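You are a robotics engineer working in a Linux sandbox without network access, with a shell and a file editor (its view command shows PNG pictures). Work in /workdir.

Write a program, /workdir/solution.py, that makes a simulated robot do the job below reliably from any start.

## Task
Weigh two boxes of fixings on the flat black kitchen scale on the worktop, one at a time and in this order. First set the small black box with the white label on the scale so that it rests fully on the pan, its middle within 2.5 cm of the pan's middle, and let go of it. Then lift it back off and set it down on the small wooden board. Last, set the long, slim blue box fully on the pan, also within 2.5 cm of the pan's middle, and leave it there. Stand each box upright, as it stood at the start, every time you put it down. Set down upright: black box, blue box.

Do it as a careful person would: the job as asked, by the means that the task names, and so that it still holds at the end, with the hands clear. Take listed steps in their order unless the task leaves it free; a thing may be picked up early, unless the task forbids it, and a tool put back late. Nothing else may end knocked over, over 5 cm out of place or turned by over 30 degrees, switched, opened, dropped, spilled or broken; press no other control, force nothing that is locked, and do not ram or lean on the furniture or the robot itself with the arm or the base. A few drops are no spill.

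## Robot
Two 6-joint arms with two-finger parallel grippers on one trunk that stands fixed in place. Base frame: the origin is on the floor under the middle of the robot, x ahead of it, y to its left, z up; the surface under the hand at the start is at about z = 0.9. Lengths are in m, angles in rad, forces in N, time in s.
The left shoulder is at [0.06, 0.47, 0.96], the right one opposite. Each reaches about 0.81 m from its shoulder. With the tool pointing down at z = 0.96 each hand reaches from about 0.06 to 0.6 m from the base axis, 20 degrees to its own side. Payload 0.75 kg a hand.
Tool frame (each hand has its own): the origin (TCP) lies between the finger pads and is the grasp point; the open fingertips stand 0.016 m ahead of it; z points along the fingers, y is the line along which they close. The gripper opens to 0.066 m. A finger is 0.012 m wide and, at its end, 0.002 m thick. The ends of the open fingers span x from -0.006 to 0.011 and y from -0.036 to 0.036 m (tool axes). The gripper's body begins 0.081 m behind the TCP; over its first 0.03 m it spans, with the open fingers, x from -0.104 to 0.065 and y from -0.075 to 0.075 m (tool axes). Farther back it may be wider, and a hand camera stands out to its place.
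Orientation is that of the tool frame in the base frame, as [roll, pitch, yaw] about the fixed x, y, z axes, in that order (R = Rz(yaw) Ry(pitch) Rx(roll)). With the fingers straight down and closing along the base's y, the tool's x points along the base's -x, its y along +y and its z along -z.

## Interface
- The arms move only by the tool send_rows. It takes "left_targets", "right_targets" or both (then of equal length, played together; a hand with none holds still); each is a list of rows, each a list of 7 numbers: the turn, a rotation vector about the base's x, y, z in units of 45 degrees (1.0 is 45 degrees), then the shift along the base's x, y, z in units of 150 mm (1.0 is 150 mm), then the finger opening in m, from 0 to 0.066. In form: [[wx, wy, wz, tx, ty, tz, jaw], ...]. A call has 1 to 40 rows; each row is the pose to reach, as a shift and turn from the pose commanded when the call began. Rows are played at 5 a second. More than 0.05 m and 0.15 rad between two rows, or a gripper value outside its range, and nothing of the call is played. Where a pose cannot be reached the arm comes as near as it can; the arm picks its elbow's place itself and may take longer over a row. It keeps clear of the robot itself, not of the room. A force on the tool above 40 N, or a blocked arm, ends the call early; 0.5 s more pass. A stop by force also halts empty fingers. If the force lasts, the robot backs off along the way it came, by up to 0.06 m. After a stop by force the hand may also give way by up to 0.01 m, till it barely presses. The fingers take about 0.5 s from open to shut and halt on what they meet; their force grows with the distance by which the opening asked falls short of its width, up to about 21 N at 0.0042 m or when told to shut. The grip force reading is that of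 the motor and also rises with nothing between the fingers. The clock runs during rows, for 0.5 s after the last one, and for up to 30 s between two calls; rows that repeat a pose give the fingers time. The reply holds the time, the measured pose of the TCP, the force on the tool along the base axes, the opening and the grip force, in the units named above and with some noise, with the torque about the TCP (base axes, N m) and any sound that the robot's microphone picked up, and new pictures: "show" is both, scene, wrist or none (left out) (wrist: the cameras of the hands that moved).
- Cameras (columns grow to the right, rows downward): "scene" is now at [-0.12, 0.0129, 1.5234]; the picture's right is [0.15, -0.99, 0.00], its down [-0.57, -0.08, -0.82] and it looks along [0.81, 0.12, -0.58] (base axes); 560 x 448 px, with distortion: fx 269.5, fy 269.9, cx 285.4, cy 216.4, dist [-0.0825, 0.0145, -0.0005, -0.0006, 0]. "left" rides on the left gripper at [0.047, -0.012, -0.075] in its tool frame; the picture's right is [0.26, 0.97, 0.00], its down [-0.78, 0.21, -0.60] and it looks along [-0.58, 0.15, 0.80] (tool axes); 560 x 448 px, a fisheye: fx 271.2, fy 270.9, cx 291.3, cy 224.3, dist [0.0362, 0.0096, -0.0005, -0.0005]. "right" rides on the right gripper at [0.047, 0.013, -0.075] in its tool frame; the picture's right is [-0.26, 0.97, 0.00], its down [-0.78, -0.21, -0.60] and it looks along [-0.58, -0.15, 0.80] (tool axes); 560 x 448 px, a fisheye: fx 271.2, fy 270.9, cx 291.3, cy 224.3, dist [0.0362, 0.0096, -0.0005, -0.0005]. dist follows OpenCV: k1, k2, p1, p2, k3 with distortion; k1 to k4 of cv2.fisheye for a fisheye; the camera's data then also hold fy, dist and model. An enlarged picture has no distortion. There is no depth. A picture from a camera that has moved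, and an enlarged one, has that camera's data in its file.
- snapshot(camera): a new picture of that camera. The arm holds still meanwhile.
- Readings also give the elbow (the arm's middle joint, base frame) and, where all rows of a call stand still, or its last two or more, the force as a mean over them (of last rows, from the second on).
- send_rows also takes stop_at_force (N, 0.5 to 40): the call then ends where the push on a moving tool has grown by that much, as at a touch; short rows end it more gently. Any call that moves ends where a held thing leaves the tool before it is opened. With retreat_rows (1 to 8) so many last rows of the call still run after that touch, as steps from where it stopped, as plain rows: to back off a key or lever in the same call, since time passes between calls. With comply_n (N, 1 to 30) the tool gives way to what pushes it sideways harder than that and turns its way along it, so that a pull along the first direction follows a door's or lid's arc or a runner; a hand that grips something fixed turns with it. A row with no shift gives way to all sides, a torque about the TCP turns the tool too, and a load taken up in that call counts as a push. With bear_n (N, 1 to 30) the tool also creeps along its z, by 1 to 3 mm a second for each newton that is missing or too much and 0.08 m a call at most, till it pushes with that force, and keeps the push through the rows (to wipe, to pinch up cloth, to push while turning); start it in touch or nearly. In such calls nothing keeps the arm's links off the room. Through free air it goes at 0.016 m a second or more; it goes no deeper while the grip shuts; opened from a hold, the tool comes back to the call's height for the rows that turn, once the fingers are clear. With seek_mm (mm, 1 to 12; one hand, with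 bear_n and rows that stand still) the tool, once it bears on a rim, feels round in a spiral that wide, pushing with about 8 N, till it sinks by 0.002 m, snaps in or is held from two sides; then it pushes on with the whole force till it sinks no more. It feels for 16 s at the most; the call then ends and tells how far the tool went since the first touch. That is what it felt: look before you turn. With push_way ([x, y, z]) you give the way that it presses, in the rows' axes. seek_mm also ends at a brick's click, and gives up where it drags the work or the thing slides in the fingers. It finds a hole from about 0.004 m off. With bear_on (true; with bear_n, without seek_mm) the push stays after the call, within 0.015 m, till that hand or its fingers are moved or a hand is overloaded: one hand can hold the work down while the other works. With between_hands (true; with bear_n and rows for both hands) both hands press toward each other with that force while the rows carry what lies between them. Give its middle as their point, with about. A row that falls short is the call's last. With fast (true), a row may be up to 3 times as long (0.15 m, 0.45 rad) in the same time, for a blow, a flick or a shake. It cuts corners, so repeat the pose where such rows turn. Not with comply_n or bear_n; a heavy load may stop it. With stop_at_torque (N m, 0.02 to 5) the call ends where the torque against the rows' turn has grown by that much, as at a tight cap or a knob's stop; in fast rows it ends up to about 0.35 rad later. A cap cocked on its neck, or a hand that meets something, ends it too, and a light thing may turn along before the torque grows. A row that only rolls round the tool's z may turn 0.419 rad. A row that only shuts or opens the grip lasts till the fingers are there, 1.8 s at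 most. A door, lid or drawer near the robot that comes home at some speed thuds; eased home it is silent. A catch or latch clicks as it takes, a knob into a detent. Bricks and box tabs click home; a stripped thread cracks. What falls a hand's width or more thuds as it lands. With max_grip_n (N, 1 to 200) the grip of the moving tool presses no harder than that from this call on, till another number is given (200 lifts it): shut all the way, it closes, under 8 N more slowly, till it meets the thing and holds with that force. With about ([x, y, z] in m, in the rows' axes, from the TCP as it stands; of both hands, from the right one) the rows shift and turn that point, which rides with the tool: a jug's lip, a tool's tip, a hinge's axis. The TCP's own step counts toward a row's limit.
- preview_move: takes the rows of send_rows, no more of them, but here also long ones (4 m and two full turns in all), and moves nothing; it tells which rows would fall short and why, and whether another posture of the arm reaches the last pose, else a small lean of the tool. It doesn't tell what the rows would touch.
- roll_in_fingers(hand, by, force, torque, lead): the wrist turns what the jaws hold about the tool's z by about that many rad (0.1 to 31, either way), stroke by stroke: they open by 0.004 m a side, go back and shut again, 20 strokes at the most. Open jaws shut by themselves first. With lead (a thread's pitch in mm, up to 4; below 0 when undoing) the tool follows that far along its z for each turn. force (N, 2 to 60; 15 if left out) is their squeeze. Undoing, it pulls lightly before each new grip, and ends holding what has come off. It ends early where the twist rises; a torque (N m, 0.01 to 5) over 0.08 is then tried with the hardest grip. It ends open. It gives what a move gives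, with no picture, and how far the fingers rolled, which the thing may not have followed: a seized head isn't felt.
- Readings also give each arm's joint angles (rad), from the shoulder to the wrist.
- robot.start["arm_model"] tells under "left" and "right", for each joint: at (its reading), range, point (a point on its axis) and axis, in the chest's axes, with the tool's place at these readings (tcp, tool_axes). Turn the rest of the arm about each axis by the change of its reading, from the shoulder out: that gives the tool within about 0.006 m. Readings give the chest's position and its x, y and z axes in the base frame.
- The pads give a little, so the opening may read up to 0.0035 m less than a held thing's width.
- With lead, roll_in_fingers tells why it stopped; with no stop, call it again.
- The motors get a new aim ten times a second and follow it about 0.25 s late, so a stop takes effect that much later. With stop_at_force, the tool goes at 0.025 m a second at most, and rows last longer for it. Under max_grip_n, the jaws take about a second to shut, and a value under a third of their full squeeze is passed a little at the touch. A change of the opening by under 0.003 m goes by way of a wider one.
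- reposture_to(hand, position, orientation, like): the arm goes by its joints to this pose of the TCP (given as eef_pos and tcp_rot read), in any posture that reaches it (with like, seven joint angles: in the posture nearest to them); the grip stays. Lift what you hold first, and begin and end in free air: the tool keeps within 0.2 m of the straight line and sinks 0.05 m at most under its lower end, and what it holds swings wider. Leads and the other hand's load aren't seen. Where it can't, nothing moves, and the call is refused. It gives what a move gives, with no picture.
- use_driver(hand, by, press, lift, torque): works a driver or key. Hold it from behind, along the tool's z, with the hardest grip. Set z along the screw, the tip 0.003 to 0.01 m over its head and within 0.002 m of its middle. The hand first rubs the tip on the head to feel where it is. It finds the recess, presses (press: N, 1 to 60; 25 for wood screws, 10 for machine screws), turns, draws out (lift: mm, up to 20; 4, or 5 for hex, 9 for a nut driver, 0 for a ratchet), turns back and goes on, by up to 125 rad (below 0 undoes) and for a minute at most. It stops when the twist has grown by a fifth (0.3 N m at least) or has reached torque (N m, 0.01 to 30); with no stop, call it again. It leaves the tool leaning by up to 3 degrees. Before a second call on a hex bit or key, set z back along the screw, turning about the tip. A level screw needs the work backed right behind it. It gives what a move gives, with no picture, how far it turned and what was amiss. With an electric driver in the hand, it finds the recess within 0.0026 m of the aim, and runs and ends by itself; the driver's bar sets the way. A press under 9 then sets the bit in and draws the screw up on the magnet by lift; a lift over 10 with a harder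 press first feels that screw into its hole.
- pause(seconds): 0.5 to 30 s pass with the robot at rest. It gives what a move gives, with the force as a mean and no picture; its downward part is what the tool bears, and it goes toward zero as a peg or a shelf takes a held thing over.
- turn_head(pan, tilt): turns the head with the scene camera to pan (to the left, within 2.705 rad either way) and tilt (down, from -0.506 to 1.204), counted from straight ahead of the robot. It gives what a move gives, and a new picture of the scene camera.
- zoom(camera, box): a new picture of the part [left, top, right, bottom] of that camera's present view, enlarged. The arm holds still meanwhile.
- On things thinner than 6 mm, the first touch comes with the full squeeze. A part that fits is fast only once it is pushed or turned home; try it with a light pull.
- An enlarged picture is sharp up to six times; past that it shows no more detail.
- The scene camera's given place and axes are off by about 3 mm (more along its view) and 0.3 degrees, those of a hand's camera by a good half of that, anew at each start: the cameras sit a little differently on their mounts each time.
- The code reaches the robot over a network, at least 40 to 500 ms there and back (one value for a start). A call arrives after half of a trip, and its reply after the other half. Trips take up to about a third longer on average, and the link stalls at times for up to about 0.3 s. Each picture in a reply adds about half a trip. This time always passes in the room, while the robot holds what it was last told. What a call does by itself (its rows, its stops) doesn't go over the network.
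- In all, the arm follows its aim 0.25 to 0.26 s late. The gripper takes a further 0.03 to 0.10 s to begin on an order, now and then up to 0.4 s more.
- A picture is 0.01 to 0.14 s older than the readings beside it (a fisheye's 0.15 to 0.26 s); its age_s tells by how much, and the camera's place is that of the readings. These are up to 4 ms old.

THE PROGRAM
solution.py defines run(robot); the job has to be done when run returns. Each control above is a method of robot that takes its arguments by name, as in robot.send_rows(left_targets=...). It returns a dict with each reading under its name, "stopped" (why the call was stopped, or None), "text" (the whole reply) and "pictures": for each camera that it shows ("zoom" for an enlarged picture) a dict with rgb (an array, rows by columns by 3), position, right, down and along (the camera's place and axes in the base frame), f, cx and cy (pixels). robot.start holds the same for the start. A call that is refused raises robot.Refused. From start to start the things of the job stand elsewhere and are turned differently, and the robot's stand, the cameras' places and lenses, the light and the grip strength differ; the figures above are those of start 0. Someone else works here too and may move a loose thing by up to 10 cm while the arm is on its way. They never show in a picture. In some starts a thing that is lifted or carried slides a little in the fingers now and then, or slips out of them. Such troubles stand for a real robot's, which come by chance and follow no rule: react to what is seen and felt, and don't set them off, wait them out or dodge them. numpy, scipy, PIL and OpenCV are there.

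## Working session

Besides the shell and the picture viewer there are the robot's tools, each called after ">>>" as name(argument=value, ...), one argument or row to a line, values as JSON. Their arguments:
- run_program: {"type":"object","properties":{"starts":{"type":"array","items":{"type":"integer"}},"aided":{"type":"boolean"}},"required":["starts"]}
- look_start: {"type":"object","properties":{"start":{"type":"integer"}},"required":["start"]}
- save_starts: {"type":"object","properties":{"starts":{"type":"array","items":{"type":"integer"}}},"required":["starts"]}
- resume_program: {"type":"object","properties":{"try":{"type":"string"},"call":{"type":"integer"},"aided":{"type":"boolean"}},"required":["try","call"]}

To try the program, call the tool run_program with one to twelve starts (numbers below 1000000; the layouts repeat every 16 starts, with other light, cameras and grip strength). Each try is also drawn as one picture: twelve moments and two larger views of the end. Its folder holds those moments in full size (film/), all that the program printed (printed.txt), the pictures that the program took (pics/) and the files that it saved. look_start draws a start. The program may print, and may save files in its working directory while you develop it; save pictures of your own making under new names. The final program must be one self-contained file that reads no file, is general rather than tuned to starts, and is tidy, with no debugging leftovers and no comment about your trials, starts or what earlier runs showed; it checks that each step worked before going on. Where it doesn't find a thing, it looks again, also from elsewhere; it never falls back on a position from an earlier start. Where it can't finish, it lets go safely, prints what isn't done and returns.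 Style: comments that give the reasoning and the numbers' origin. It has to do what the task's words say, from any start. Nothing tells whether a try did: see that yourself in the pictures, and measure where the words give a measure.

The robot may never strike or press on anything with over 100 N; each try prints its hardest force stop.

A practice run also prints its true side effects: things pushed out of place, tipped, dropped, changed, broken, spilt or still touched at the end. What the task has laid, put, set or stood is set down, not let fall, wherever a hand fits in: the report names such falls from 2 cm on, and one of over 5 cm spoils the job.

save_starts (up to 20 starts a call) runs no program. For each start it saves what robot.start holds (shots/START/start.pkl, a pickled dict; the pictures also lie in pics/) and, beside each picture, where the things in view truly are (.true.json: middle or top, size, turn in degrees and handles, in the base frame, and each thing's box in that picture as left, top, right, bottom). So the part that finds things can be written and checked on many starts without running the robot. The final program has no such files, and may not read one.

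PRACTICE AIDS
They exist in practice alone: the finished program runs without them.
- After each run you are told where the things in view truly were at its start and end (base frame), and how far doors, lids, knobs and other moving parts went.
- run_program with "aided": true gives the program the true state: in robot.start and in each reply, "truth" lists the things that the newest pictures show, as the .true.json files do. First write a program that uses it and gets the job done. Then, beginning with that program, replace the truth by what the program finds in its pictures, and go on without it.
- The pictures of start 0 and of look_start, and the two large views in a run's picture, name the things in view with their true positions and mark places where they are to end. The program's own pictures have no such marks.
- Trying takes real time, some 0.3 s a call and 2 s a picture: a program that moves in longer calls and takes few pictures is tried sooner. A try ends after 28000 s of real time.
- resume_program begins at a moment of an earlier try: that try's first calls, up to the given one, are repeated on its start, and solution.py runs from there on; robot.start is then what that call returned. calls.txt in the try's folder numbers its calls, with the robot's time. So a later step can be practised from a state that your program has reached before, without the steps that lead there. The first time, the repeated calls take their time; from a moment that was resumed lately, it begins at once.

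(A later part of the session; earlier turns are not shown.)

```bash
cd /workdir/dev; cat p1_geo.py p2_vis.py
```

```text
import contextlib
import itertools
from collections import namedtuple

import cv2
import numpy as np
from scipy import ndimage
from scipy.linalg import block_diag
from scipy.spatial.transform import Rotation

DEG = np.pi / 180
UP = np.array([0.0, 0.0, 1.0])
WORKTOP_Z = 0.9


class Setback(Exception):
    """A step did not work out: make things safe, look afresh and try again."""


# ---------------------------------------------------------------------------
# Poses are 4 x 4 matrices; most helpers also take stacks of them.
# A "twist" is a small change of pose: rotation vector, then shift, in base axes.
# ---------------------------------------------------------------------------

def turn(axis, angle):
    """Rotation matrices about the x (0), y (1) or z (2) axis."""
    angle = np.asarray(angle, float)
    i, j = (axis + 1) % 3, (axis + 2) % 3
    rot = np.zeros(angle.shape + (3, 3))
    rot[..., axis, axis] = 1
    rot[..., i, i] = rot[..., j, j] = np.cos(angle)
    rot[..., j, i] = np.sin(angle)
    rot[..., i, j] = -rot[..., j, i]
    return rot


def make_pose(rot, place):
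    rot, place = np.asarray(rot, float), np.asarray(place, float)
    pose = np.zeros(np.broadcast_shapes(rot.shape[:-2], place.shape[:-1]) + (4, 4))
    pose[..., :3, :3], pose[..., :3, 3], pose[..., 3, 3] = rot, place, 1
    return pose


def shifted(pose, by):
    return make_pose(pose[..., :3, :3], pose[..., :3, 3] + by)


def to_world(pose, points):
    return points @ np.swapaxes(pose[..., :3, :3], -1, -2) + pose[..., None, :3, 3]


def to_local(pose, points):
    return (points - pose[..., None, :3, 3]) @ pose[..., :3, :3]


def twisted(pose, twist):
    """The pose, turned about its own origin and shifted."""
    twist = np.asarray(twist, float)
    rot = Rotation.from_rotvec(twist[..., :3].reshape(-1, 3)).as_matrix().reshape(twist.shape[:-1] + (3, 3))
    return make_pose(rot @ pose[..., :3, :3], pose[..., :3, 3] + twist[..., 3:])


def twist_between(start, end):
    rot = Rotation.from_matrix(end[..., :3, :3] @ np.swapaxes(start[..., :3, :3], -1, -2))
    return np.concatenate([rot.as_rotvec(), end[..., :3, 3] - start[..., :3, 3]], -1)


def length(vectors):
    return np.linalg.norm(vectors, axis=-1)


def unit(vectors):
    return vectors / (length(vectors)[..., None] + 1e-12)


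def spread(tilt_deg, yaw_deg, across, height):
    """Standard deviations of a twist, as a matrix that scales unit noise."""
    return np.diag([tilt_deg * DEG, tilt_deg * DEG, yaw_deg * DEG, across, across, height])


def tilt_of(pose):
    return np.arccos(np.clip(pose[..., 2, 2], -1, 1))


def righted(pose):
    """The pose, turned upright by the shortest way."""
    axis = unit(np.cross(pose[..., :3, 2], UP))
    return twisted(pose, np.concatenate([axis * tilt_of(pose)[..., None], 0 * axis], -1))


# ---------------------------------------------------------------------------
# What the things look like. Sizes and marks were measured on enlarged pictures.
# ---------------------------------------------------------------------------

# Colours are handled as (lightness, blueness) of the logarithm of RGB, so that
# differences do not depend on a camera's brightness or colour cast. Each of these
# weights makes the step from a thing's surroundings into the thing about +0.8.
DARK, BRIGHT, BLUE, WOOD, PALE_WOOD = (-1.0, 0.0), (0.8, 0.0), (-0.4, 1.5), (-0.2, -2.8), (0.2, -3.5)
CHANNELS = np.array([[1 / 3, -0.5], [1 / 3, -0.5], [1 / 3, 1.0]], np.float32)
COLOUR_SPREAD = np.array([0.6, 0.22])       # how much light and shade change a thing's colour

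# An edge sample: its place, the piece of edge that it stands for, the normals of the
# two faces that meet there, and its contrast. The border of a flat patch such as a
# label has its outward direction in place of the second normal.
EDGE = np.dtype([("at", float, 3), ("step", float, 3), ("face", float, 3),
                 ("side", float, 3), ("flat", bool), ("contrast", float, 2)])


def edge(start, end, face, side, contrast, flat=False, spacing=0.004):
    start, end = np.asarray(start, float), np.asarray(end, float)
    count = max(1, round(length(end - start) / spacing))
    samples = np.zeros(count, EDGE)
    samples["step"] = (end - start) / count
    samples["at"] = start + samples["step"] * (np.arange(count)[:, None] + 0.5)
    samples["face"], samples["side"] = face, side
    samples["flat"], samples["contrast"] = flat, contrast
    return samples


def block_edges(size, contrast):
    half, axes, edges = np.array(size) / 2, np.eye(3), []
    for k, a, b in itertools.product(range(3), (-1, 1), (-1, 1)):
        face, side = a * axes[k - 1], b * axes[k - 2]
        edges.append(edge((face + side - axes[k]) * half, (face + side + axes[k]) * half,
                          face, side, contrast))
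    return edges


def patch_edges(middle, face, width, height, contrast):
    """The border of a rectangle on a face; its width lies along the thing's x."""
    across = np.array([width / 2, 0, 0])
    upward = np.cross(face, [1, 0, 0]) * height / 2
    return [edge(middle + out - along, middle + out + along, face, unit(out), contrast, True)
            for out, along in ((across, upward), (-across, upward),
                               (upward, across), (-upward, across))]


def plate_edges(size, radius):
    """The rim of the scale's round-cornered glass plate. The housing under it is set
    back, and hides behind the near rim only when seen from steeper than about 35 degrees."""
    half, rim = np.array(size) / 2, []
    for quarter, part in itertools.product(range(4), np.linspace(0, 1, 4)):
        corner = np.sign(turn(2, (quarter + 0.5) * np.pi / 2)[:, 0]) * (half - radius)
        rim.append(corner + radius * turn(2, (quarter + part) * np.pi / 2)[:, 0]
                   + UP * (half[2] - 0.001))
    return [edge(a, b, UP, 0.6 * unit(np.cross(b - a, UP)) - 0.8 * UP, DARK, spacing=0.006)
            for a, b in zip(rim, rim[1:] + rim[:1])]


def board_edges(size):
    """The board's foot, and the rim of its veneer, which lifts by 7 mm over its last 6 cm.
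    The rim's face is tipped inward, as the far rim stands out even when seen from low down."""
    x, y, z = np.array(size) / 2
    side = np.array([[-x, -y, z], [x - 0.06, -y, z], [x, -y, z + 0.007]])
    rim = [*side, *side[::-1] * [1, -1, 1]]
    edges = [line for line in block_edges(size, PALE_WOOD) if (line["face"][0] + line["side"][0]) @ UP < 0]
    for a, b in zip(rim, rim[1:] + rim[:1]):
        outward = unit(np.cross(b - a, UP))
        edges.append(edge(a, b, UP - 0.2 * outward, outward, WOOD, True))
    return edges


class Thing:
    """A block with its origin in its middle and its z up when it stands as it should."""

    def __init__(self, name, size, colour, edges):
        self.name = name
        self.half = np.array(size) / 2
        self.colour = np.array(colour)      # lightness and blueness beside the worktop's
        self.edges = np.concatenate(edges)
        self.corners = np.array(list(itertools.product((-1, 1), repeat=3))) * self.half
        # Points on its upright edges and faces, for judging how near it comes to other things.
        self.rim = np.array(list(itertools.product((-1, 0, 1), (-1, 0, 1), (-1, 0)))) * self.half

    def lowest(self, pose):
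        return to_world(pose, self.corners)[..., 2].min(-1)

    def apart(self, pose, other):
        """How far a corner moves at most from one pose to the other."""
        return length(to_world(pose, self.corners) - to_world(other, self.corners)).max(-1)

    def distance(self, pose, points):
        beyond = np.abs(to_local(pose, points)) - self.half
        return length(np.maximum(beyond, 0)) + np.minimum(beyond.max(-1), 0)

    def hides(self, pose, eye, points, margin=0.002):
        """Which of the points lie behind this thing, seen from the eye?"""
        origin = to_local(pose, eye[None])[0]
        ray = to_local(pose, points) - origin + 1e-12
        half = self.half + [margin, margin, 0]
        one, other = (-half - origin) / ray, (half - origin) / ray
        enters, leaves = np.minimum(one, other).max(-1), np.maximum(one, other).min(-1)
        return (enters < leaves) & (leaves > 0) & (enters < 1 - 0.005 / length(ray))


def labelled_box(name, size, colour, contrast, lip=()):
    """Both boxes bear a white label on their y faces: 0.815 by 0.607 of the box's width,
    with its middle 0.527 of that width under the top. A lip takes the place of a top edge."""
    width, depth, height = size
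    edges = block_edges(size, contrast)
    if lip:
        edges = [*lip, *(line for line in edges if (line["face"][0] + line["side"][0]) @ [0, -1, 1] < 2)]
    for face in (np.array([0, -1, 0]), np.array([0, 1, 0])):
        middle = face * depth / 2 + UP * (height / 2 - 0.527 * width)
        edges += patch_edges(middle, face, 0.815 * width, 0.607 * width, BRIGHT)
    return Thing(name, size, colour, edges)


WHITE_LIP = [edge([-0.027, y, z], [0.027, y, z], face, side, BRIGHT, True) for y, z, face, side in (
    (-0.045, 0.0418, [0, -0.9, 0.43], [0, -0.43, -0.9]), (-0.0395, 0.0429, UP, [0, 1, 0]))]
BLACK_BOX = labelled_box("black box", (0.055, 0.090, 0.085), (-0.95, 0.09), DARK, WHITE_LIP)
BLUE_BOX = labelled_box("blue box", (0.045, 0.040, 0.220), (-0.55, 0.44), BLUE)
SCALE = Thing("scale", (0.170, 0.220, 0.018), (-1.15, 0.02),
              plate_edges((0.170, 0.220, 0.018), 0.02)
              + patch_edges(np.array([0, -0.085, 0.009]), UP, 0.060, 0.024, BRIGHT))
BOARD = Thing("board", (0.200, 0.130, 0.018), (-0.43, -0.47), board_edges((0.200, 0.130, 0.018)))
THINGS = (BLUE_BOX, SCALE, BOARD, BLACK_BOX)        # in the order in which they are best found
BOXES, PLATES = (BLACK_BOX, BLUE_BOX), (SCALE, BOARD)


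# The outline of a fully open finger and of the rail behind it as the hand's camera sees
# them (tool axes), triangulated from the two hands' mirrored cameras.
FINGER_OUTLINE = np.array([[0.0217, 0.0519, -0.0404], [0.0088, 0.0332, 0.0137], [0, 0.0326, 0.0129],
                           [-0.0256, 0.0399, -0.0529], [-0.03, 0.04, -0.1], [0.03, 0.08, -0.1],
                           [0.03, 0.06, -0.06]])
RAIL_OUTLINE = np.array([[0, -0.07, -0.071], [0, 0.07, -0.071], [0, 0.07, -0.1], [0, -0.07, -0.1]])


def finger_edges():
    edges = []
    for sign in (-1, 1):
        heel, tip, toe, root = FINGER_OUTLINE[:4] * [1, sign, 1]
        face = [0.3, -sign, -0.3]
        edges += [edge(heel, tip, face, [1, 0, 0.3], DARK, True, 0.002),
                  edge(tip, toe, face, [0, 0, 1], DARK, True, 0.002),
                  edge(toe, root, face, [-1, 0, 0.3], DARK, True, 0.002)]
    return edges


FINGERS = Thing("fingers", (0, 0, 0), (0, 0), finger_edges())


# ---------------------------------------------------------------------------
# Pictures, and fitting the things' edges to them
# ---------------------------------------------------------------------------

def camera_pose(picture):
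    axes = np.array([picture["right"], picture["down"], picture["along"]]).T
    return make_pose(Rotation.from_matrix(axes).as_matrix(), picture["position"])


class View:
    """A picture with its camera, and a mask of the parts that the robot covers."""

    def __init__(self, picture, pose=None):
        self.picture = picture
        self.pose = camera_pose(picture) if pose is None else pose
        self.rgb = cv2.GaussianBlur(np.asarray(picture["rgb"], np.float32), (0, 0), 0.7) + 5
        self.border = np.ones(self.rgb.shape[:2], np.uint8)
        self.border[3:-3, 3:-3] = 0
        if picture.get("model") == "fisheye":       # black beyond 64 degrees off the axis
            rows, columns = np.indices(self.border.shape)
            off_axis = np.hypot(columns - picture["cx"], rows - picture["cy"])
            self.border[off_axis > 1.12 * picture["f"]] = 1
        self.covered = self.border.copy()

    def project(self, points):
        picture = self.picture
        x, y, z = np.moveaxis((points - self.pose[:3, 3]) @ self.pose[:3, :3], -1, 0)
        k = picture.get("dist")
        if picture.get("model") == "fisheye":
            radius = np.hypot(x, y) + 1e-12
            angle = np.minimum(np.arctan2(radius, z), 1.9)
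            gain = angle * np.polyval([k[3], k[2], k[1], k[0], 1], angle ** 2) / radius
            x, y = x * gain, y * gain
        else:
            x, y = x / np.maximum(z, 0.02), y / np.maximum(z, 0.02)
            if k is not None:
                r2 = np.minimum(x * x + y * y, 4)
                gain = np.polyval([k[4], k[1], k[0], 1], r2) + 2 * (k[2] * y + k[3] * x)
                x, y = x * gain + k[3] * r2, y * gain + k[2] * r2
        return np.stack([picture["f"] * x + picture["cx"],
                         picture.get("fy", picture["f"]) * y + picture["cy"]], -1)

    @staticmethod
    def read(image, pixels):
        columns = np.clip(pixels[..., 0] + 0.5, 0, image.shape[1] - 1).astype(int)
        rows = np.clip(pixels[..., 1] + 0.5, 0, image.shape[0] - 1).astype(int)
        return image[rows, columns]

    def tones(self, blur):
        return np.log(cv2.GaussianBlur(self.rgb, (0, 0), blur)) @ CHANNELS

    def cover_outline(self, points, margin_px):
        """Mask what lies within a closed line through the points."""
        line = np.linspace(points, np.roll(points, -1, 0), 8, axis=1).reshape(-1, 3)
        pixels = np.round(self.project(line)).astype(np.int32)
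        cv2.fillPoly(self.covered, [pixels], 1)
        cv2.polylines(self.covered, [pixels], True, 1, 2 * margin_px)

    def cover_thing(self, thing, pose, margin, covered=1):
        points = thing.edges["at"] * (1 + margin / thing.half)
        pixels = np.clip(self.project(to_world(pose, points)), -9999, 9999)
        cv2.fillConvexPoly(self.covered, cv2.convexHull(pixels.astype(np.int32)), covered)
        self.covered |= self.border

    def cover_balls(self, middles, radii):
        pixels = self.project(middles)
        rims = self.project(middles[:, None] + radii[:, None, None] * self.pose[:3, :3].T)
        right, down, along = length(rims - pixels[:, None]).T
        for pixel, size in zip(pixels, np.hypot(np.maximum(right, down), along)):
            cv2.circle(self.covered, (round(pixel[0]), round(pixel[1])), round(min(size, 300)), 1, -1)

    def outline(self, thing, pose, others, edges=None):
        """For each edge sample of a thing (at one pose or many): its place, its pixel, outward
        direction and length in the picture, its contrast, whether it belongs to the outline
        or to a patch that faces the camera, and whether nothing hides it then."""
        edges = thing.edges if edges is None else edges
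        eye = self.pose[:3, 3]
        toward = unit(to_local(pose, eye[None]) - edges["at"])
        face, side = (toward * edges["face"]).sum(-1), (toward * edges["side"]).sum(-1)
        shown = np.where(edges["flat"], face > 0.2, face * side < 0)
        outward = edges["side"] + edges["face"] * ~edges["flat"][:, None]
        points = to_world(pose, edges["at"])
        pixels = self.project(points)
        along = 10 * (self.project(to_world(pose, edges["at"] + 0.1 * edges["step"])) - pixels)
        out = self.project(to_world(pose, edges["at"] + 0.0005 * outward)) - pixels
        normal = unit(along[..., ::-1] * [1, -1])
        normal *= np.sign((normal * out).sum(-1))[..., None]
        seen = shown & (self.read(self.covered, pixels) == 0)
        contrast = np.broadcast_to(edges["contrast"], pixels.shape).copy()
        for other, where in others.items():
            if other is not thing:
                seen &= ~other.hides(where, eye, points)
                before_it = ~edges["flat"] & other.hides(where, eye, eye + 9 * (points - eye))
                unlike = (thing.colour - other.colour) / COLOUR_SPREAD
                if length(unlike) < 1:      # black on black has no outline
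                    seen &= ~before_it
                contrast[before_it] = unlike / (unlike @ unlike) / COLOUR_SPREAD
        size = length(along)
        if thing in PLATES:                 # their near edges fade into pale sides and shadows
            size[(toward * outward)[..., :2].sum(-1) > 0.2] *= 0.3
        return points, pixels, normal, size, contrast, shown, seen

    def step_across(self, tones, pixels, normal, contrast, gap):
        """How far (0 to 1) the picture shows the expected step at these samples."""
        step = self.read(tones, pixels - gap * normal) - self.read(tones, pixels + gap * normal)
        return np.clip((step * contrast).sum(-1) / 0.6, -0.3, 1)

    def nearest_edges(self, pixels, normal, contrast, reach):
        """Distance (px, outward) from each sample to its edge, and whether there is one."""
        offsets = np.arange(-reach - 2, reach + 2.1, 0.5)
        grid = (pixels[:, None] + offsets[:, None] * normal[:, None]).astype(np.float32)
        profile = cv2.remap(self.rgb, grid, None, cv2.INTER_LINEAR, borderMode=cv2.BORDER_REPLICATE)
        tone = ((profile / profile.mean(1, keepdims=True)) @ CHANNELS * contrast[:, None]).sum(-1)
        step = tone[:, :-6] + tone[:, 1:-5] - tone[:, 5:-1] - tone[:, 6:]
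        offsets = offsets[3:-3]
        before, here, after = step[:, :-2], step[:, 1:-1], step[:, 2:]
        peaks = np.where((here >= before) & (here > after), here, 0)
        peaks[self.read(self.covered, grid[:, 4:-4]) > 0] = 0
        best = (np.minimum(peaks, 1) * (1 - 0.4 * np.abs(offsets[1:-1]) / reach)).argmax(1)
        before, here, after, peak = (a[np.arange(len(best)), best] for a in (before, here, after, peaks))
        between = np.clip(0.25 * (after - before) / (2 * here - before - after + 1e-9), -0.25, 0.25)
        return offsets[1:-1][best] + between, peak > 0.3


class Fit:
    """Moves the camera and the things, each within its given spread, until the things'
    edges lie on edges in the picture. The camera turns about the pivot.

    poses: the things' poses afterwards.  twist, cov: the camera's change and its covariance.
    found, seen: for each thing, the pixels of edge that were matched and that were in view.
    """

    def __init__(self, view, poses, spreads, camera_spread=None, pivot=None):
        self.view, self.things = view, list(spreads)
        self.first_poses, self.poses = poses, dict(poses)
        self.pivot = view.pose if pivot is None else pivot
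        self.mount = np.linalg.inv(self.pivot) @ view.pose
        self.scale = block_diag(np.zeros((6, 6)) if camera_spread is None else camera_spread,
                                *spreads.values())
        self.tones = {}
        results = [self.settle(guess) for guess in self.guesses()]
        self.score, state, information, self.found, self.seen = max(results, key=lambda r: r[0])
        self.strain = length(state)         # how many standard deviations it all moved
        self.twist = self.apply(state)[0]
        self.cov = (self.scale @ np.linalg.solve(information, self.scale.T))[:6, :6]

    def share(self, *things):
        return sum(self.found[thing] for thing in things) / max(sum(self.seen[thing] for thing in things), 1)

    def merit(self, thing):
        """For choosing among fits: matched edge counts for, missing edge against."""
        return self.score - (self.seen[thing] - self.found[thing])

    def apply(self, state):
        twists = (self.scale @ state).reshape(-1, 6)
        self.view.pose = twisted(self.pivot, twists[0]) @ self.mount
        for thing, twist in zip(self.things, twists[1:]):
            self.poses[thing] = twisted(self.first_poses[thing], twist)
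        return twists

    def samples(self, state):
        """The visible edge samples, and how their pixels move with the state."""
        pivot = self.pivot[:3, 3] + self.apply(state)[0, 3:]
        parts = []
        for index, thing in enumerate(self.things):
            *columns, _, seen = self.view.outline(thing, self.poses[thing], self.poses)
            points, pixels, normal, size, contrast = (column[seen] for column in columns)
            shift = (self.view.project(points[:, None] + 1e-5 * np.eye(3)) - pixels[:, None]) / 1e-5
            shift = np.swapaxes(shift, 1, 2)
            slope = np.zeros((len(points), 2, len(state)))
            for block, sign, origin in ((0, -1, pivot), (index + 1, 1, self.poses[thing][:3, 3])):
                spin = np.cross((points - origin)[:, None], shift)
                slope[..., 6 * block:6 * block + 6] = sign * np.concatenate([spin, shift], -1)
            parts.append((pixels, normal, np.minimum(size, 8), contrast,
                          slope @ self.scale, np.full(len(points), index)))
        return [np.concatenate(column) for column in zip(*parts)]

    def guesses(self):
        """No change, and the best of some thousand random ones: the true edges may be
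        too far off (30 px for a hand's camera) to be followed from where they are expected."""
        zero = np.zeros(len(self.scale))
        pixels, normal, size, contrast, slope, _ = self.samples(zero)
        if len(pixels) == 0:
            return [zero]
        pick = slice(None, None, len(pixels) // 150 + 1)
        pixels, normal, size, contrast, slope = (a[pick] for a in (pixels, normal, size, contrast, slope))
        gap = np.clip(np.median(length(length(slope))) / 4, 1.5, 5)
        tones = self.view.tones(gap / 2)
        random = np.random.default_rng(0)
        best = zero[None]
        for width, count in ((1.2, 3000), (0.4, 1000), (0.15, 1000)):
            states = best[random.integers(len(best), size=count)]
            states = np.vstack([best, states + width * random.standard_normal(states.shape)])
            moved = pixels + (states @ slope.reshape(-1, len(zero)).T).reshape(len(states), -1, 2)
            step = self.view.step_across(tones, moved, normal, contrast, gap)
            step[self.view.read(self.view.covered, moved) > 0] = 0.2
            best = states[np.argsort(-(step @ size))[:20]]
        return [zero, best[0], best[5], best[19]]

    def settle(self, state):
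        """Robust least squares, with an ever shorter search for each sample's edge."""
        information = np.eye(len(state))
        for reach in (7, 5, 3, 2.5, 2.5):
            pixels, normal, size, contrast, slope, owner = self.samples(state)
            if len(pixels) == 0:
                nothing = dict.fromkeys(self.things, 0)
                return -np.inf, state, information, nothing, nothing
            miss, has_edge = self.view.nearest_edges(pixels, normal, contrast, reach)
            slope = (slope * normal[..., None]).sum(1)
            change = np.zeros(len(state))
            for _ in range(4):
                # Every 8 px of edge count as one measurement that is good to 0.7 px.
                weight = has_edge * size / 8 / 0.7 ** 2 / (1 + ((miss - slope @ change) / (0.5 * reach)) ** 2) ** 2
                information = np.eye(len(state)) + slope.T @ (weight[:, None] * slope)
                change = np.linalg.solve(information, slope.T @ (weight * miss) - state)
            state = state + change
        miss = np.abs(miss - slope @ change)
        matched = size * has_edge * (miss < 1.5)
        found = {thing: matched[owner == k].sum() for k, thing in enumerate(self.things)}
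        seen = {thing: size[owner == k].sum() for k, thing in enumerate(self.things)}
        return matched @ (1 - miss / 3) - 2 * state @ state, state, information, found, seen
```

```bash
cd /workdir/dev; cat p3_find.py p4_arm.py
```

```text
# ---------------------------------------------------------------------------
# The worktop, and finding a thing anywhere on it
# ---------------------------------------------------------------------------

CELL = 0.01
GRID = np.stack(np.meshgrid(np.arange(0.22, 0.9, CELL), np.arange(-0.55, 0.551, CELL),
                            WORKTOP_Z, indexing="ij"), -1)[:, :, 0]


def worktop_tone(view, tones):
    """The colour of the bare worktop: that of most cells in front of the robot."""
    pixels = view.project(GRID[(GRID[..., 0] > 0.4) & (np.abs(GRID[..., 1]) < 0.4)])
    return np.median(view.read(tones, pixels)[view.read(view.covered, pixels) == 0], 0)


class Worktop:
    """Which cells of GRID are surely worktop: those of an even grey that join the ground under
    the things, and are no nearer to the robot than the things are. Sunlight may brighten
    them a lot, whereas the sink is darker or bluer, and has a sharp rim."""

    def __init__(self, view, poses):
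        self.eye = view.pose[:3, 3]
        pixels, tones = view.project(GRID), view.tones(1)
        light, blue = np.moveaxis(view.read(tones, pixels) - worktop_tone(view, tones), -1, 0)
        rough = length(view.read(cv2.morphologyEx(tones, cv2.MORPH_GRADIENT, np.ones((3, 3))), pixels))
        hidden = view.read(view.covered, pixels) > 0
        plain = (light > -0.45) & (blue < 0.1 + 0.3 * np.maximum(light, 0)) & (rough < 0.05) & ~hidden
        beside = np.min([thing.distance(pose, GRID) for thing, pose in poses.items()], 0)
        labels, _ = ndimage.label(ndimage.binary_opening(plain, np.ones((3, 3))) | (beside < 0.035))
        bare = np.isin(labels, labels[beside < 0.01])
        # Cells in a thing's shadow or behind it are like the nearest one that is seen.
        for thing, pose in poses.items():
            hidden |= (beside < 0.06) | thing.hides(pose, self.eye, GRID, 0.025)
        nearest = ndimage.distance_transform_edt(hidden & ~bare, return_distances=False, return_indices=True)
        whole = ndimage.binary_fill_holes(bare[tuple(nearest)])         # the sink reaches beyond GRID
        front = min(to_world(pose, thing.corners)[:, 0].min() for thing, pose in poses.items())
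        whole &= GRID[..., 0] > front - CELL
        self.margin = CELL * ndimage.distance_transform_edt(np.pad(whole, 1))[1:-1, 1:-1]

    def room(self, points):
        """How far the points are from the worktop's edges and from the sink."""
        return View.read(self.margin, ((points[..., :2] - GRID[0, 0, :2]) / CELL)[..., ::-1])


def rest_on_support(thing, pose, poses):
    """The pose, moved up or down onto what lies under its middle."""
    ground = np.full(pose.shape[:-2], WORKTOP_Z)
    for plate in PLATES:
        if plate in poses and thing in BOXES:
            local = to_local(poses[plate], pose[..., None, :3, 3])[..., 0, :2]
            ground = np.where((np.abs(local) < plate.half[:2]).all(-1),
                              WORKTOP_Z + 2 * plate.half[2], ground)
    return shifted(pose, (ground - thing.lowest(pose))[..., None] * UP)


def attitudes(fallen):
    """The ways in which a block may stand, or lie, at every 10 degrees."""
    sides = [np.eye(3)]
    if fallen:
        sides = [turn(axis, angle * DEG) for axis, angle in ((0, 90), (0, -90), (1, 90), (1, -90))]
    return [turn(2, yaw * DEG) @ side for side in sides for yaw in range(0, 360, 10)]


def search(view, thing, poses, fallen=False):
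    """The best fit of a thing that rests anywhere in view, or None. Every place that shows
    its colour is tried in every attitude; the best few by their edges are then refined."""
    # Half a cell and half a step of turn put an edge up to 7 mm off; this is that in pixels.
    gap = 0.007 * view.picture["f"] / length(GRID.mean((0, 1)) - view.pose[:3, 3])
    tones = view.tones(gap / 2.5)
    alike = np.exp(-(((tones - worktop_tone(view, tones) - thing.colour) / COLOUR_SPREAD) ** 2).sum(-1))
    may_be = np.where(view.covered, 0.3, alike) * (view.border == 0)
    explained = np.zeros_like(view.covered)     # the edges of other things say nothing about this one
    for other, pose in poses.items():
        _, pixels, *_, seen = view.outline(other, pose, poses)
        for column, row in pixels[seen]:
            cv2.circle(explained, (round(column), round(row)), round(gap), 1, -1)
    edges = thing.edges[::len(thing.edges) // 70]
    tried, scores = [], []
    for attitude in attitudes(fallen):
        where = rest_on_support(thing, make_pose(attitude, GRID.reshape(-1, 3)), poses)
        where = where[view.read(may_be, view.project(to_world(where, 0.65 * thing.corners))).mean(-1) > 0.15]
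        _, pixels, normal, size, contrast, shown, seen = view.outline(thing, where, poses, edges)
        seen &= view.read(explained, pixels) == 0
        step = view.step_across(tones, pixels, normal, contrast, gap)
        # The thing's own colour is inside its outline, and outside a bright mark.
        own_side = np.where(edges["contrast"][:, :1] > 0, gap, -gap)
        step = np.minimum(step, 1.5 * np.sqrt(view.read(alike, pixels + own_side * normal)))
        tried.append(where)
        scores.append(((step - 0.25) * size * seen).sum(-1) / np.sqrt((size * shown).sum(-1)))
    tried, scores = np.concatenate(tried), np.concatenate(scores)
    fits = []
    while len(fits) < 8 and len(scores):
        best = tried[scores.argmax()]
        fits.append(Fit(view, {**poses, thing: best}, {thing: spread(0, 6, 0.007, 0)}))
        apart = twist_between(best, tried)
        keep = (length(apart[:, :3]) > 25 * DEG) | (length(apart[:, 3:]) > 0.025)
        tried, scores = tried[keep], scores[keep]
    return max(fits, key=lambda fit: fit.merit(thing), default=None)


def or_leaning(view, box, fit):
    """The fit, or a clearly better one in which the box leans: one that is lost over the rim
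    of the scale or the board tips by 10 to 25 degrees, until a corner is on the worktop."""
    pose = fit.poses[box]
    if fit.share(box) > 0.85 or all(plate.distance(fit.poses[plate], to_world(pose, box.rim)).min() > 0.02
                                    for plate in PLATES if plate in fit.poses):
        return fit
    for tilt in (10, 3):
        leaning = Fit(view, {**fit.poses, box: pose}, {box: spread(tilt, tilt / 2, tilt / 1000, 0)})
        ray = leaning.poses[box][:3, 3] - view.pose[:3, 3]
        pose = shifted(leaning.poses[box], ray * (WORKTOP_Z - box.lowest(leaning.poses[box])) / ray[2])
    better = leaning.merit(box) > fit.merit(box) + 0.15 * leaning.seen[box]
    return leaning if better and tilt_of(pose) > 7 * DEG else fit


# ---------------------------------------------------------------------------
# The arms
# ---------------------------------------------------------------------------

# Link lengths, the upper arm's crank and the joint ranges are those of the robot's
# arm_model. The ranges are cut by 0.05 to 0.1 rad, and by more where the wrist or the elbow
# would stretch out: with the elbow near 0.6 rad, friction alone reads as a force of 40 N.
UPPER_ARM, FOREARM, HAND, CRANK = 0.3059, 0.300, 0.1997, 0.1974
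JOINT_LOW = np.array([-2.9, -1.7, 0.62, -2.9, 0.15, -2.9])
JOINT_HIGH = np.array([2.9, 1.17, 3.0, 2.9, 2.15, 2.9])
DEAD_BAND = np.array([3, 19, 10, 5, 5, 4]) / 1000       # rad that friction holds each joint back
OPEN = 0.066
PINCH = np.array([0.004, 0, 0.009])                     # where the flared fingers touch (tool axes)

# Balls (middle in tool axes, radius) around the open fingers, their rail, the camera,
# the motor block and the wrist; and around the arm, by their share of the link's length.
HAND_BALLS = np.array(
    [(x, sign * y, z, radius) for sign in (-1, 1) for x, y, z, radius in (
        (0.004, 0.036, 0.008, 0.007), (0.003, 0.040, -0.012, 0.011), (0.002, 0.045, -0.032, 0.017),
        (0.012, 0.047, -0.055, 0.018), (-0.012, 0.047, -0.055, 0.018),
        (0, 0.06, -0.086, 0.022), (0, 0.025, -0.086, 0.022), (0.052, 0.013, -0.08, 0.016))]
    + [(-0.085, 0, -0.107, 0.033), (-0.045, 0, -0.118, 0.02), (-0.005, 0, -0.12, 0.033),
       (0, 0, -0.16, 0.042), (0, 0, -0.2, 0.04)])
FOREARM_BALLS = np.array([(0, 0.05), (0.13, 0.05), (0.3, 0.03), (0.43, 0.03), (0.57, 0.03),
                          (0.73, 0.05), (0.87, 0.04)])
UPPER_ARM_BALLS = np.array([(0.5, 0.045), (0.75, 0.045)])
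BALL_RADII = np.concatenate([balls[:, -1] for balls in (HAND_BALLS, FOREARM_BALLS, UPPER_ARM_BALLS)])

# Metres per row (five rows a second).
FREE_PACE, CARRY_PACE, FINE_PACE = 0.028, 0.016, 0.007


def forward(joints):
    """The elbow's place and the tool's pose, from the shoulder."""
    q = np.moveaxis(joints, -1, 0)
    upper = turn(2, q[0]) @ turn(1, q[1] + CRANK - np.pi / 2)
    fore = turn(2, q[0]) @ turn(1, q[1] + q[2] - np.pi / 2)
    tool = fore @ turn(0, q[3]) @ turn(1, q[4]) @ turn(0, q[5]) @ turn(1, np.pi / 2)
    elbow = UPPER_ARM * upper[..., 0]
    return elbow, make_pose(tool, elbow + FOREARM * fore[..., 0] + HAND * tool[..., 2])


def wrist_of(tool):
    return tool[..., :3, 3] - HAND * tool[..., :3, 2]


def inverse(tool):
    """Joint angles, elbow up, for a tool pose from the shoulder; stretched if it is too far."""
    x, y, z = np.moveaxis(wrist_of(tool), -1, 0)
    span, swing, rise = length(wrist_of(tool)), np.arctan2(y, x), np.arctan2(z, np.hypot(x, y))
    at_shoulder, at_wrist = (np.arccos(np.clip((near ** 2 + span ** 2 - far ** 2) / (2 * near * span), -1, 1))
                             for near, far in ((UPPER_ARM, FOREARM), (FOREARM, UPPER_ARM)))
    rest = turn(1, rise - at_wrist) @ turn(2, -swing) @ tool[..., :3, :3] @ turn(1, -np.pi / 2)
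    return np.stack([swing, np.pi / 2 - rise - at_shoulder - CRANK, at_shoulder + at_wrist + CRANK,
                     np.arctan2(rest[..., 1, 0], -rest[..., 2, 0]), np.arccos(np.clip(rest[..., 0, 0], -1, 1)),
                     np.arctan2(rest[..., 0, 1], rest[..., 0, 2])], -1)


def way_along(path):
    """The running length of a path of joint angles. A radian counts as 0.3 m, which is about
    the proportion of a row's limits."""
    poses = forward(path)[1]
    steps = twist_between(poses[:-1], poses[1:])
    turning = np.maximum(length(steps[:, :3]), np.abs(np.diff(path, axis=0)).max(1))
    return np.cumsum(np.r_[0, np.maximum(length(steps[:, 3:]), 0.3 * turning) + 1e-9])


class Arm:
    """One arm. The hand truly lies up to 6 degrees from where it is read, mostly through
    offsets in the wrist's joints. Every picture of its camera teaches a Kalman filter more
    of that error: six joint offsets, a twist of the shoulder and a twist of the tool.
    Joint angles are always as read, and poses always corrected."""

    def __init__(self, robot, name):
        self.robot, self.name = robot, name
        self.side = 1 if name == "left" else -1
        self.shoulder = np.array([0.06, 0.47 * self.side, 0]) + robot.start["chest position"]
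        self.jaw = OPEN
        self.box = self.grip = None         # what it holds, and the tool's pose in that box's axes
        self.taken_from = None              # where that box stood
        self.depth = 0                      # how far the open fingers have gone in toward a box
        self.lead = np.zeros(6)             # how far the joints' aim is ahead of them
        self.forget_error()
        self.given_mount = np.linalg.inv(self.note(robot.start)) @ camera_pose(robot.start["pictures"][name])
        self.mount = self.given_mount
        self.calibrate_mount(robot.start["pictures"][name])
        self.last_look = self.tool

    def forget_error(self):
        self.error = np.zeros(18)
        self.cov = np.diag(np.repeat([0.011, 0.004, 0.007, 0.045, 0.04, 0.04, 0.006, 0.005, 0.003, 0.001],
                                     [1] * 6 + [3] * 4)) ** 2

    def note(self, reply):
        """Take over the readings; returns the tool's pose as read."""
        read = make_pose(Rotation.from_euler("xyz", reply[self.name + "_tcp_rot"]).as_matrix(),
                         reply[self.name + "_eef_pos"])
        self.joints = inverse(shifted(read, -self.shoulder))
        self.width, self.force = reply[self.name + "_width"], np.array(reply[self.name + "_ft_force"])
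        return read

    def ends(self, error):
        return twisted(make_pose(np.eye(3), self.shoulder), error[6:12]), twisted(np.eye(4), error[12:])

    def pose_at(self, joints, error=None):
        error = self.error if error is None else error
        base, tip = self.ends(error)
        return base @ forward(joints + error[:6])[1] @ tip

    def joints_for(self, tool):
        base, tip = self.ends(self.error)
        return inverse(np.linalg.inv(base) @ tool @ np.linalg.inv(tip)) - self.error[:6]

    @property
    def tool(self):
        return self.pose_at(self.joints)

    @property
    def box_pose(self):
        return self.tool @ np.linalg.inv(self.grip)

    def balls(self, joints):
        """The middles of the balls around the hand and the arm."""
        elbow, tool = forward(joints + self.error[:6])
        elbow, wrist = elbow[..., None, :], wrist_of(tool)[..., None, :]
        return to_world(self.ends(self.error)[0], np.concatenate(
            [to_world(tool, HAND_BALLS[:, :3]), elbow + (wrist - elbow) * FOREARM_BALLS[:, :1],
             elbow * UPPER_ARM_BALLS[:, :1]], -2))

    # ----- moving -----

    def send(self, rows):
        reply = self.robot.send_rows(**{self.name + "_targets": np.asarray(rows).tolist()})
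        self.note(reply)
        return reply["stopped"]

    def play(self, points):
        """One call through these joint angles, a row for each but the first. Each joint's aim
        is led by most of its dead band, so that friction does not bend the way."""
        aims = [self.joints + self.lead]
        for before, point in itertools.pairwise(points):
            self.lead = np.clip(self.lead + np.clip(4 * (point - before), -DEAD_BAND, DEAD_BAND),
                                np.minimum(self.lead, -0.8 * DEAD_BAND), np.maximum(self.lead, 0.8 * DEAD_BAND))
            aims.append(point + self.lead)
        poses = forward(np.array(aims + aims[-1:]))[1]
        rows = twist_between(poses[0], poses[1:]) / np.repeat([np.pi / 4, 0.15], 3)
        stopped = self.send(np.c_[rows, np.full(len(rows), self.jaw)])
        self.lead = np.clip(aims[-1] - self.joints, -DEAD_BAND, DEAD_BAND) * (not stopped)
        return stopped

    def follow(self, path, pace):
        """Move through these joint angles, easing in and out of each call."""
        path, stops = np.asarray(path), 0
        # A call takes 40 rows at most. Under a load the arm sags by up to 15 mm, more the
        # farther it reaches; short calls, each from where the arm has got to, make up for that.
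        longest = 0.12 if self.box else 34 * pace
        while len(path):
            path = np.vstack([self.joints, path])
            way = way_along(path)
            leg = way[-1] / np.ceil(way[-1] / longest)
            count = int(leg / pace) + 3
            speed = np.minimum(np.minimum(np.arange(count), np.arange(count)[::-1]) + 1, 3)
            marks = leg * np.cumsum(np.r_[0, speed]) / speed.sum()
            stopped = self.play(np.stack([np.interp(marks, way, joint) for joint in path.T], -1))
            if self.box and not self.holds():
                raise Setback(f"the {self.box.name} slipped out of the fingers")
            if stopped:
                # Friction in a stretched arm reads as a force along it; anything else is a touch.
                stops += 1
                across = np.cross(self.force, unit(wrist_of(forward(self.joints)[1])))
                if stops > 5 or self.joints[2] > 1.1 or length(across) > 18:
                    raise Setback(f"the {self.name} arm was {stopped}")
                leg = min(way[length(path - self.joints).argmin()], way[-2])
            path = path[way > leg + 1e-10]

    def go_straight(self, tool, pace=FINE_PACE):
        line = np.linspace(0, 1, 11)[1:, None] * twist_between(self.tool, tool)
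        self.follow(self.joints_for(twisted(self.tool, line)), pace)

    def settle(self, tool):
        """Make up for what the soft joints leave over: to a millimetre along the fingers'
        travel, but only roughly otherwise, as friction is worth a centimetre in height."""
        for _ in range(3):
            miss = twist_between(self.tool, tool)
            sideways = miss[3:] @ tool[:3, 1]
            if length(miss[3:]) > 0.025:
                raise Setback(f"something holds the {self.name} arm back")
            if length(miss[3:]) > 0.007 or length(miss[:3]) > 1.5 * DEG:
                self.go_straight(tool)
            elif abs(sideways) > 0.0012:
                self.go_straight(shifted(self.tool, sideways * tool[:3, 1]))

    def holds(self):
        return self.width > 2 * self.box.half.min() - 0.006

    def set_jaw(self, *openings):
        self.jaw = openings[-1]
        self.send([[0] * 6 + [opening] for opening in openings])

    # ----- seeing -----

    def calibrate_mount(self, picture):
        """The camera sits some millimetres off its given place; the open fingers show how."""
        view = View(picture, self.mount)
        in_camera_axes = block_diag(self.mount[:3, :3], self.mount[:3, :3])
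        fit = Fit(view, {FINGERS: np.eye(4)}, {FINGERS: spread(0, 0, 0, 0)},
                  in_camera_axes @ spread(0.15, 0.15, 0.0015, 0.003))
        if fit.share(FINGERS) > 0.5:
            self.mount = view.pose

    def view(self):
        """A new picture of the hand's camera, with the fingers and their rail masked."""
        picture = self.robot.snapshot(camera=self.name)["pictures"][self.name]
        self.joints = inverse(shifted(camera_pose(picture) @ np.linalg.inv(self.given_mount), -self.shoulder))
        view = View(picture, self.mount)
        for sign in (-1, 1):
            view.cover_outline((FINGER_OUTLINE - [0, (OPEN - self.width) / 2, 0]) * [1, sign, 1], 5)
        view.cover_outline(RAIL_OUTLINE, 5)
        view.pose = self.tool @ self.mount
        return view

    def locate(self, view, poses, spreads):
        """Fit the hand's pose, within what is still unknown of it, to the things in view.
        A fit that matches most of their edges is learnt from."""
        moved = twist_between(self.last_look, self.tool)
        self.last_look = self.tool
        # The model of the error is good to 0.3 degrees and 1.5 mm from one posture to the next.
        news = min(1.0, 0.1 + length(moved[:3]) + length(moved[3:]) / 0.2)
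        self.cov[12:, 12:] += news * spread(0.3, 0.3, 0.0015, 0.0015) ** 2
        slope = twist_between(self.tool, np.array([self.pose_at(self.joints, self.error + 1e-5 * step)
                                                   for step in np.eye(18)])).T / 1e-5
        unknown = slope @ self.cov @ slope.T
        fit = Fit(view, poses, spreads, np.linalg.cholesky(unknown), self.tool)
        if fit.share(*spreads) > 0.55:
            gain = self.cov @ slope.T @ np.linalg.inv(unknown)
            self.error += gain @ fit.twist
            self.cov -= gain @ (unknown - fit.cov) @ gain.T
        return fit
```

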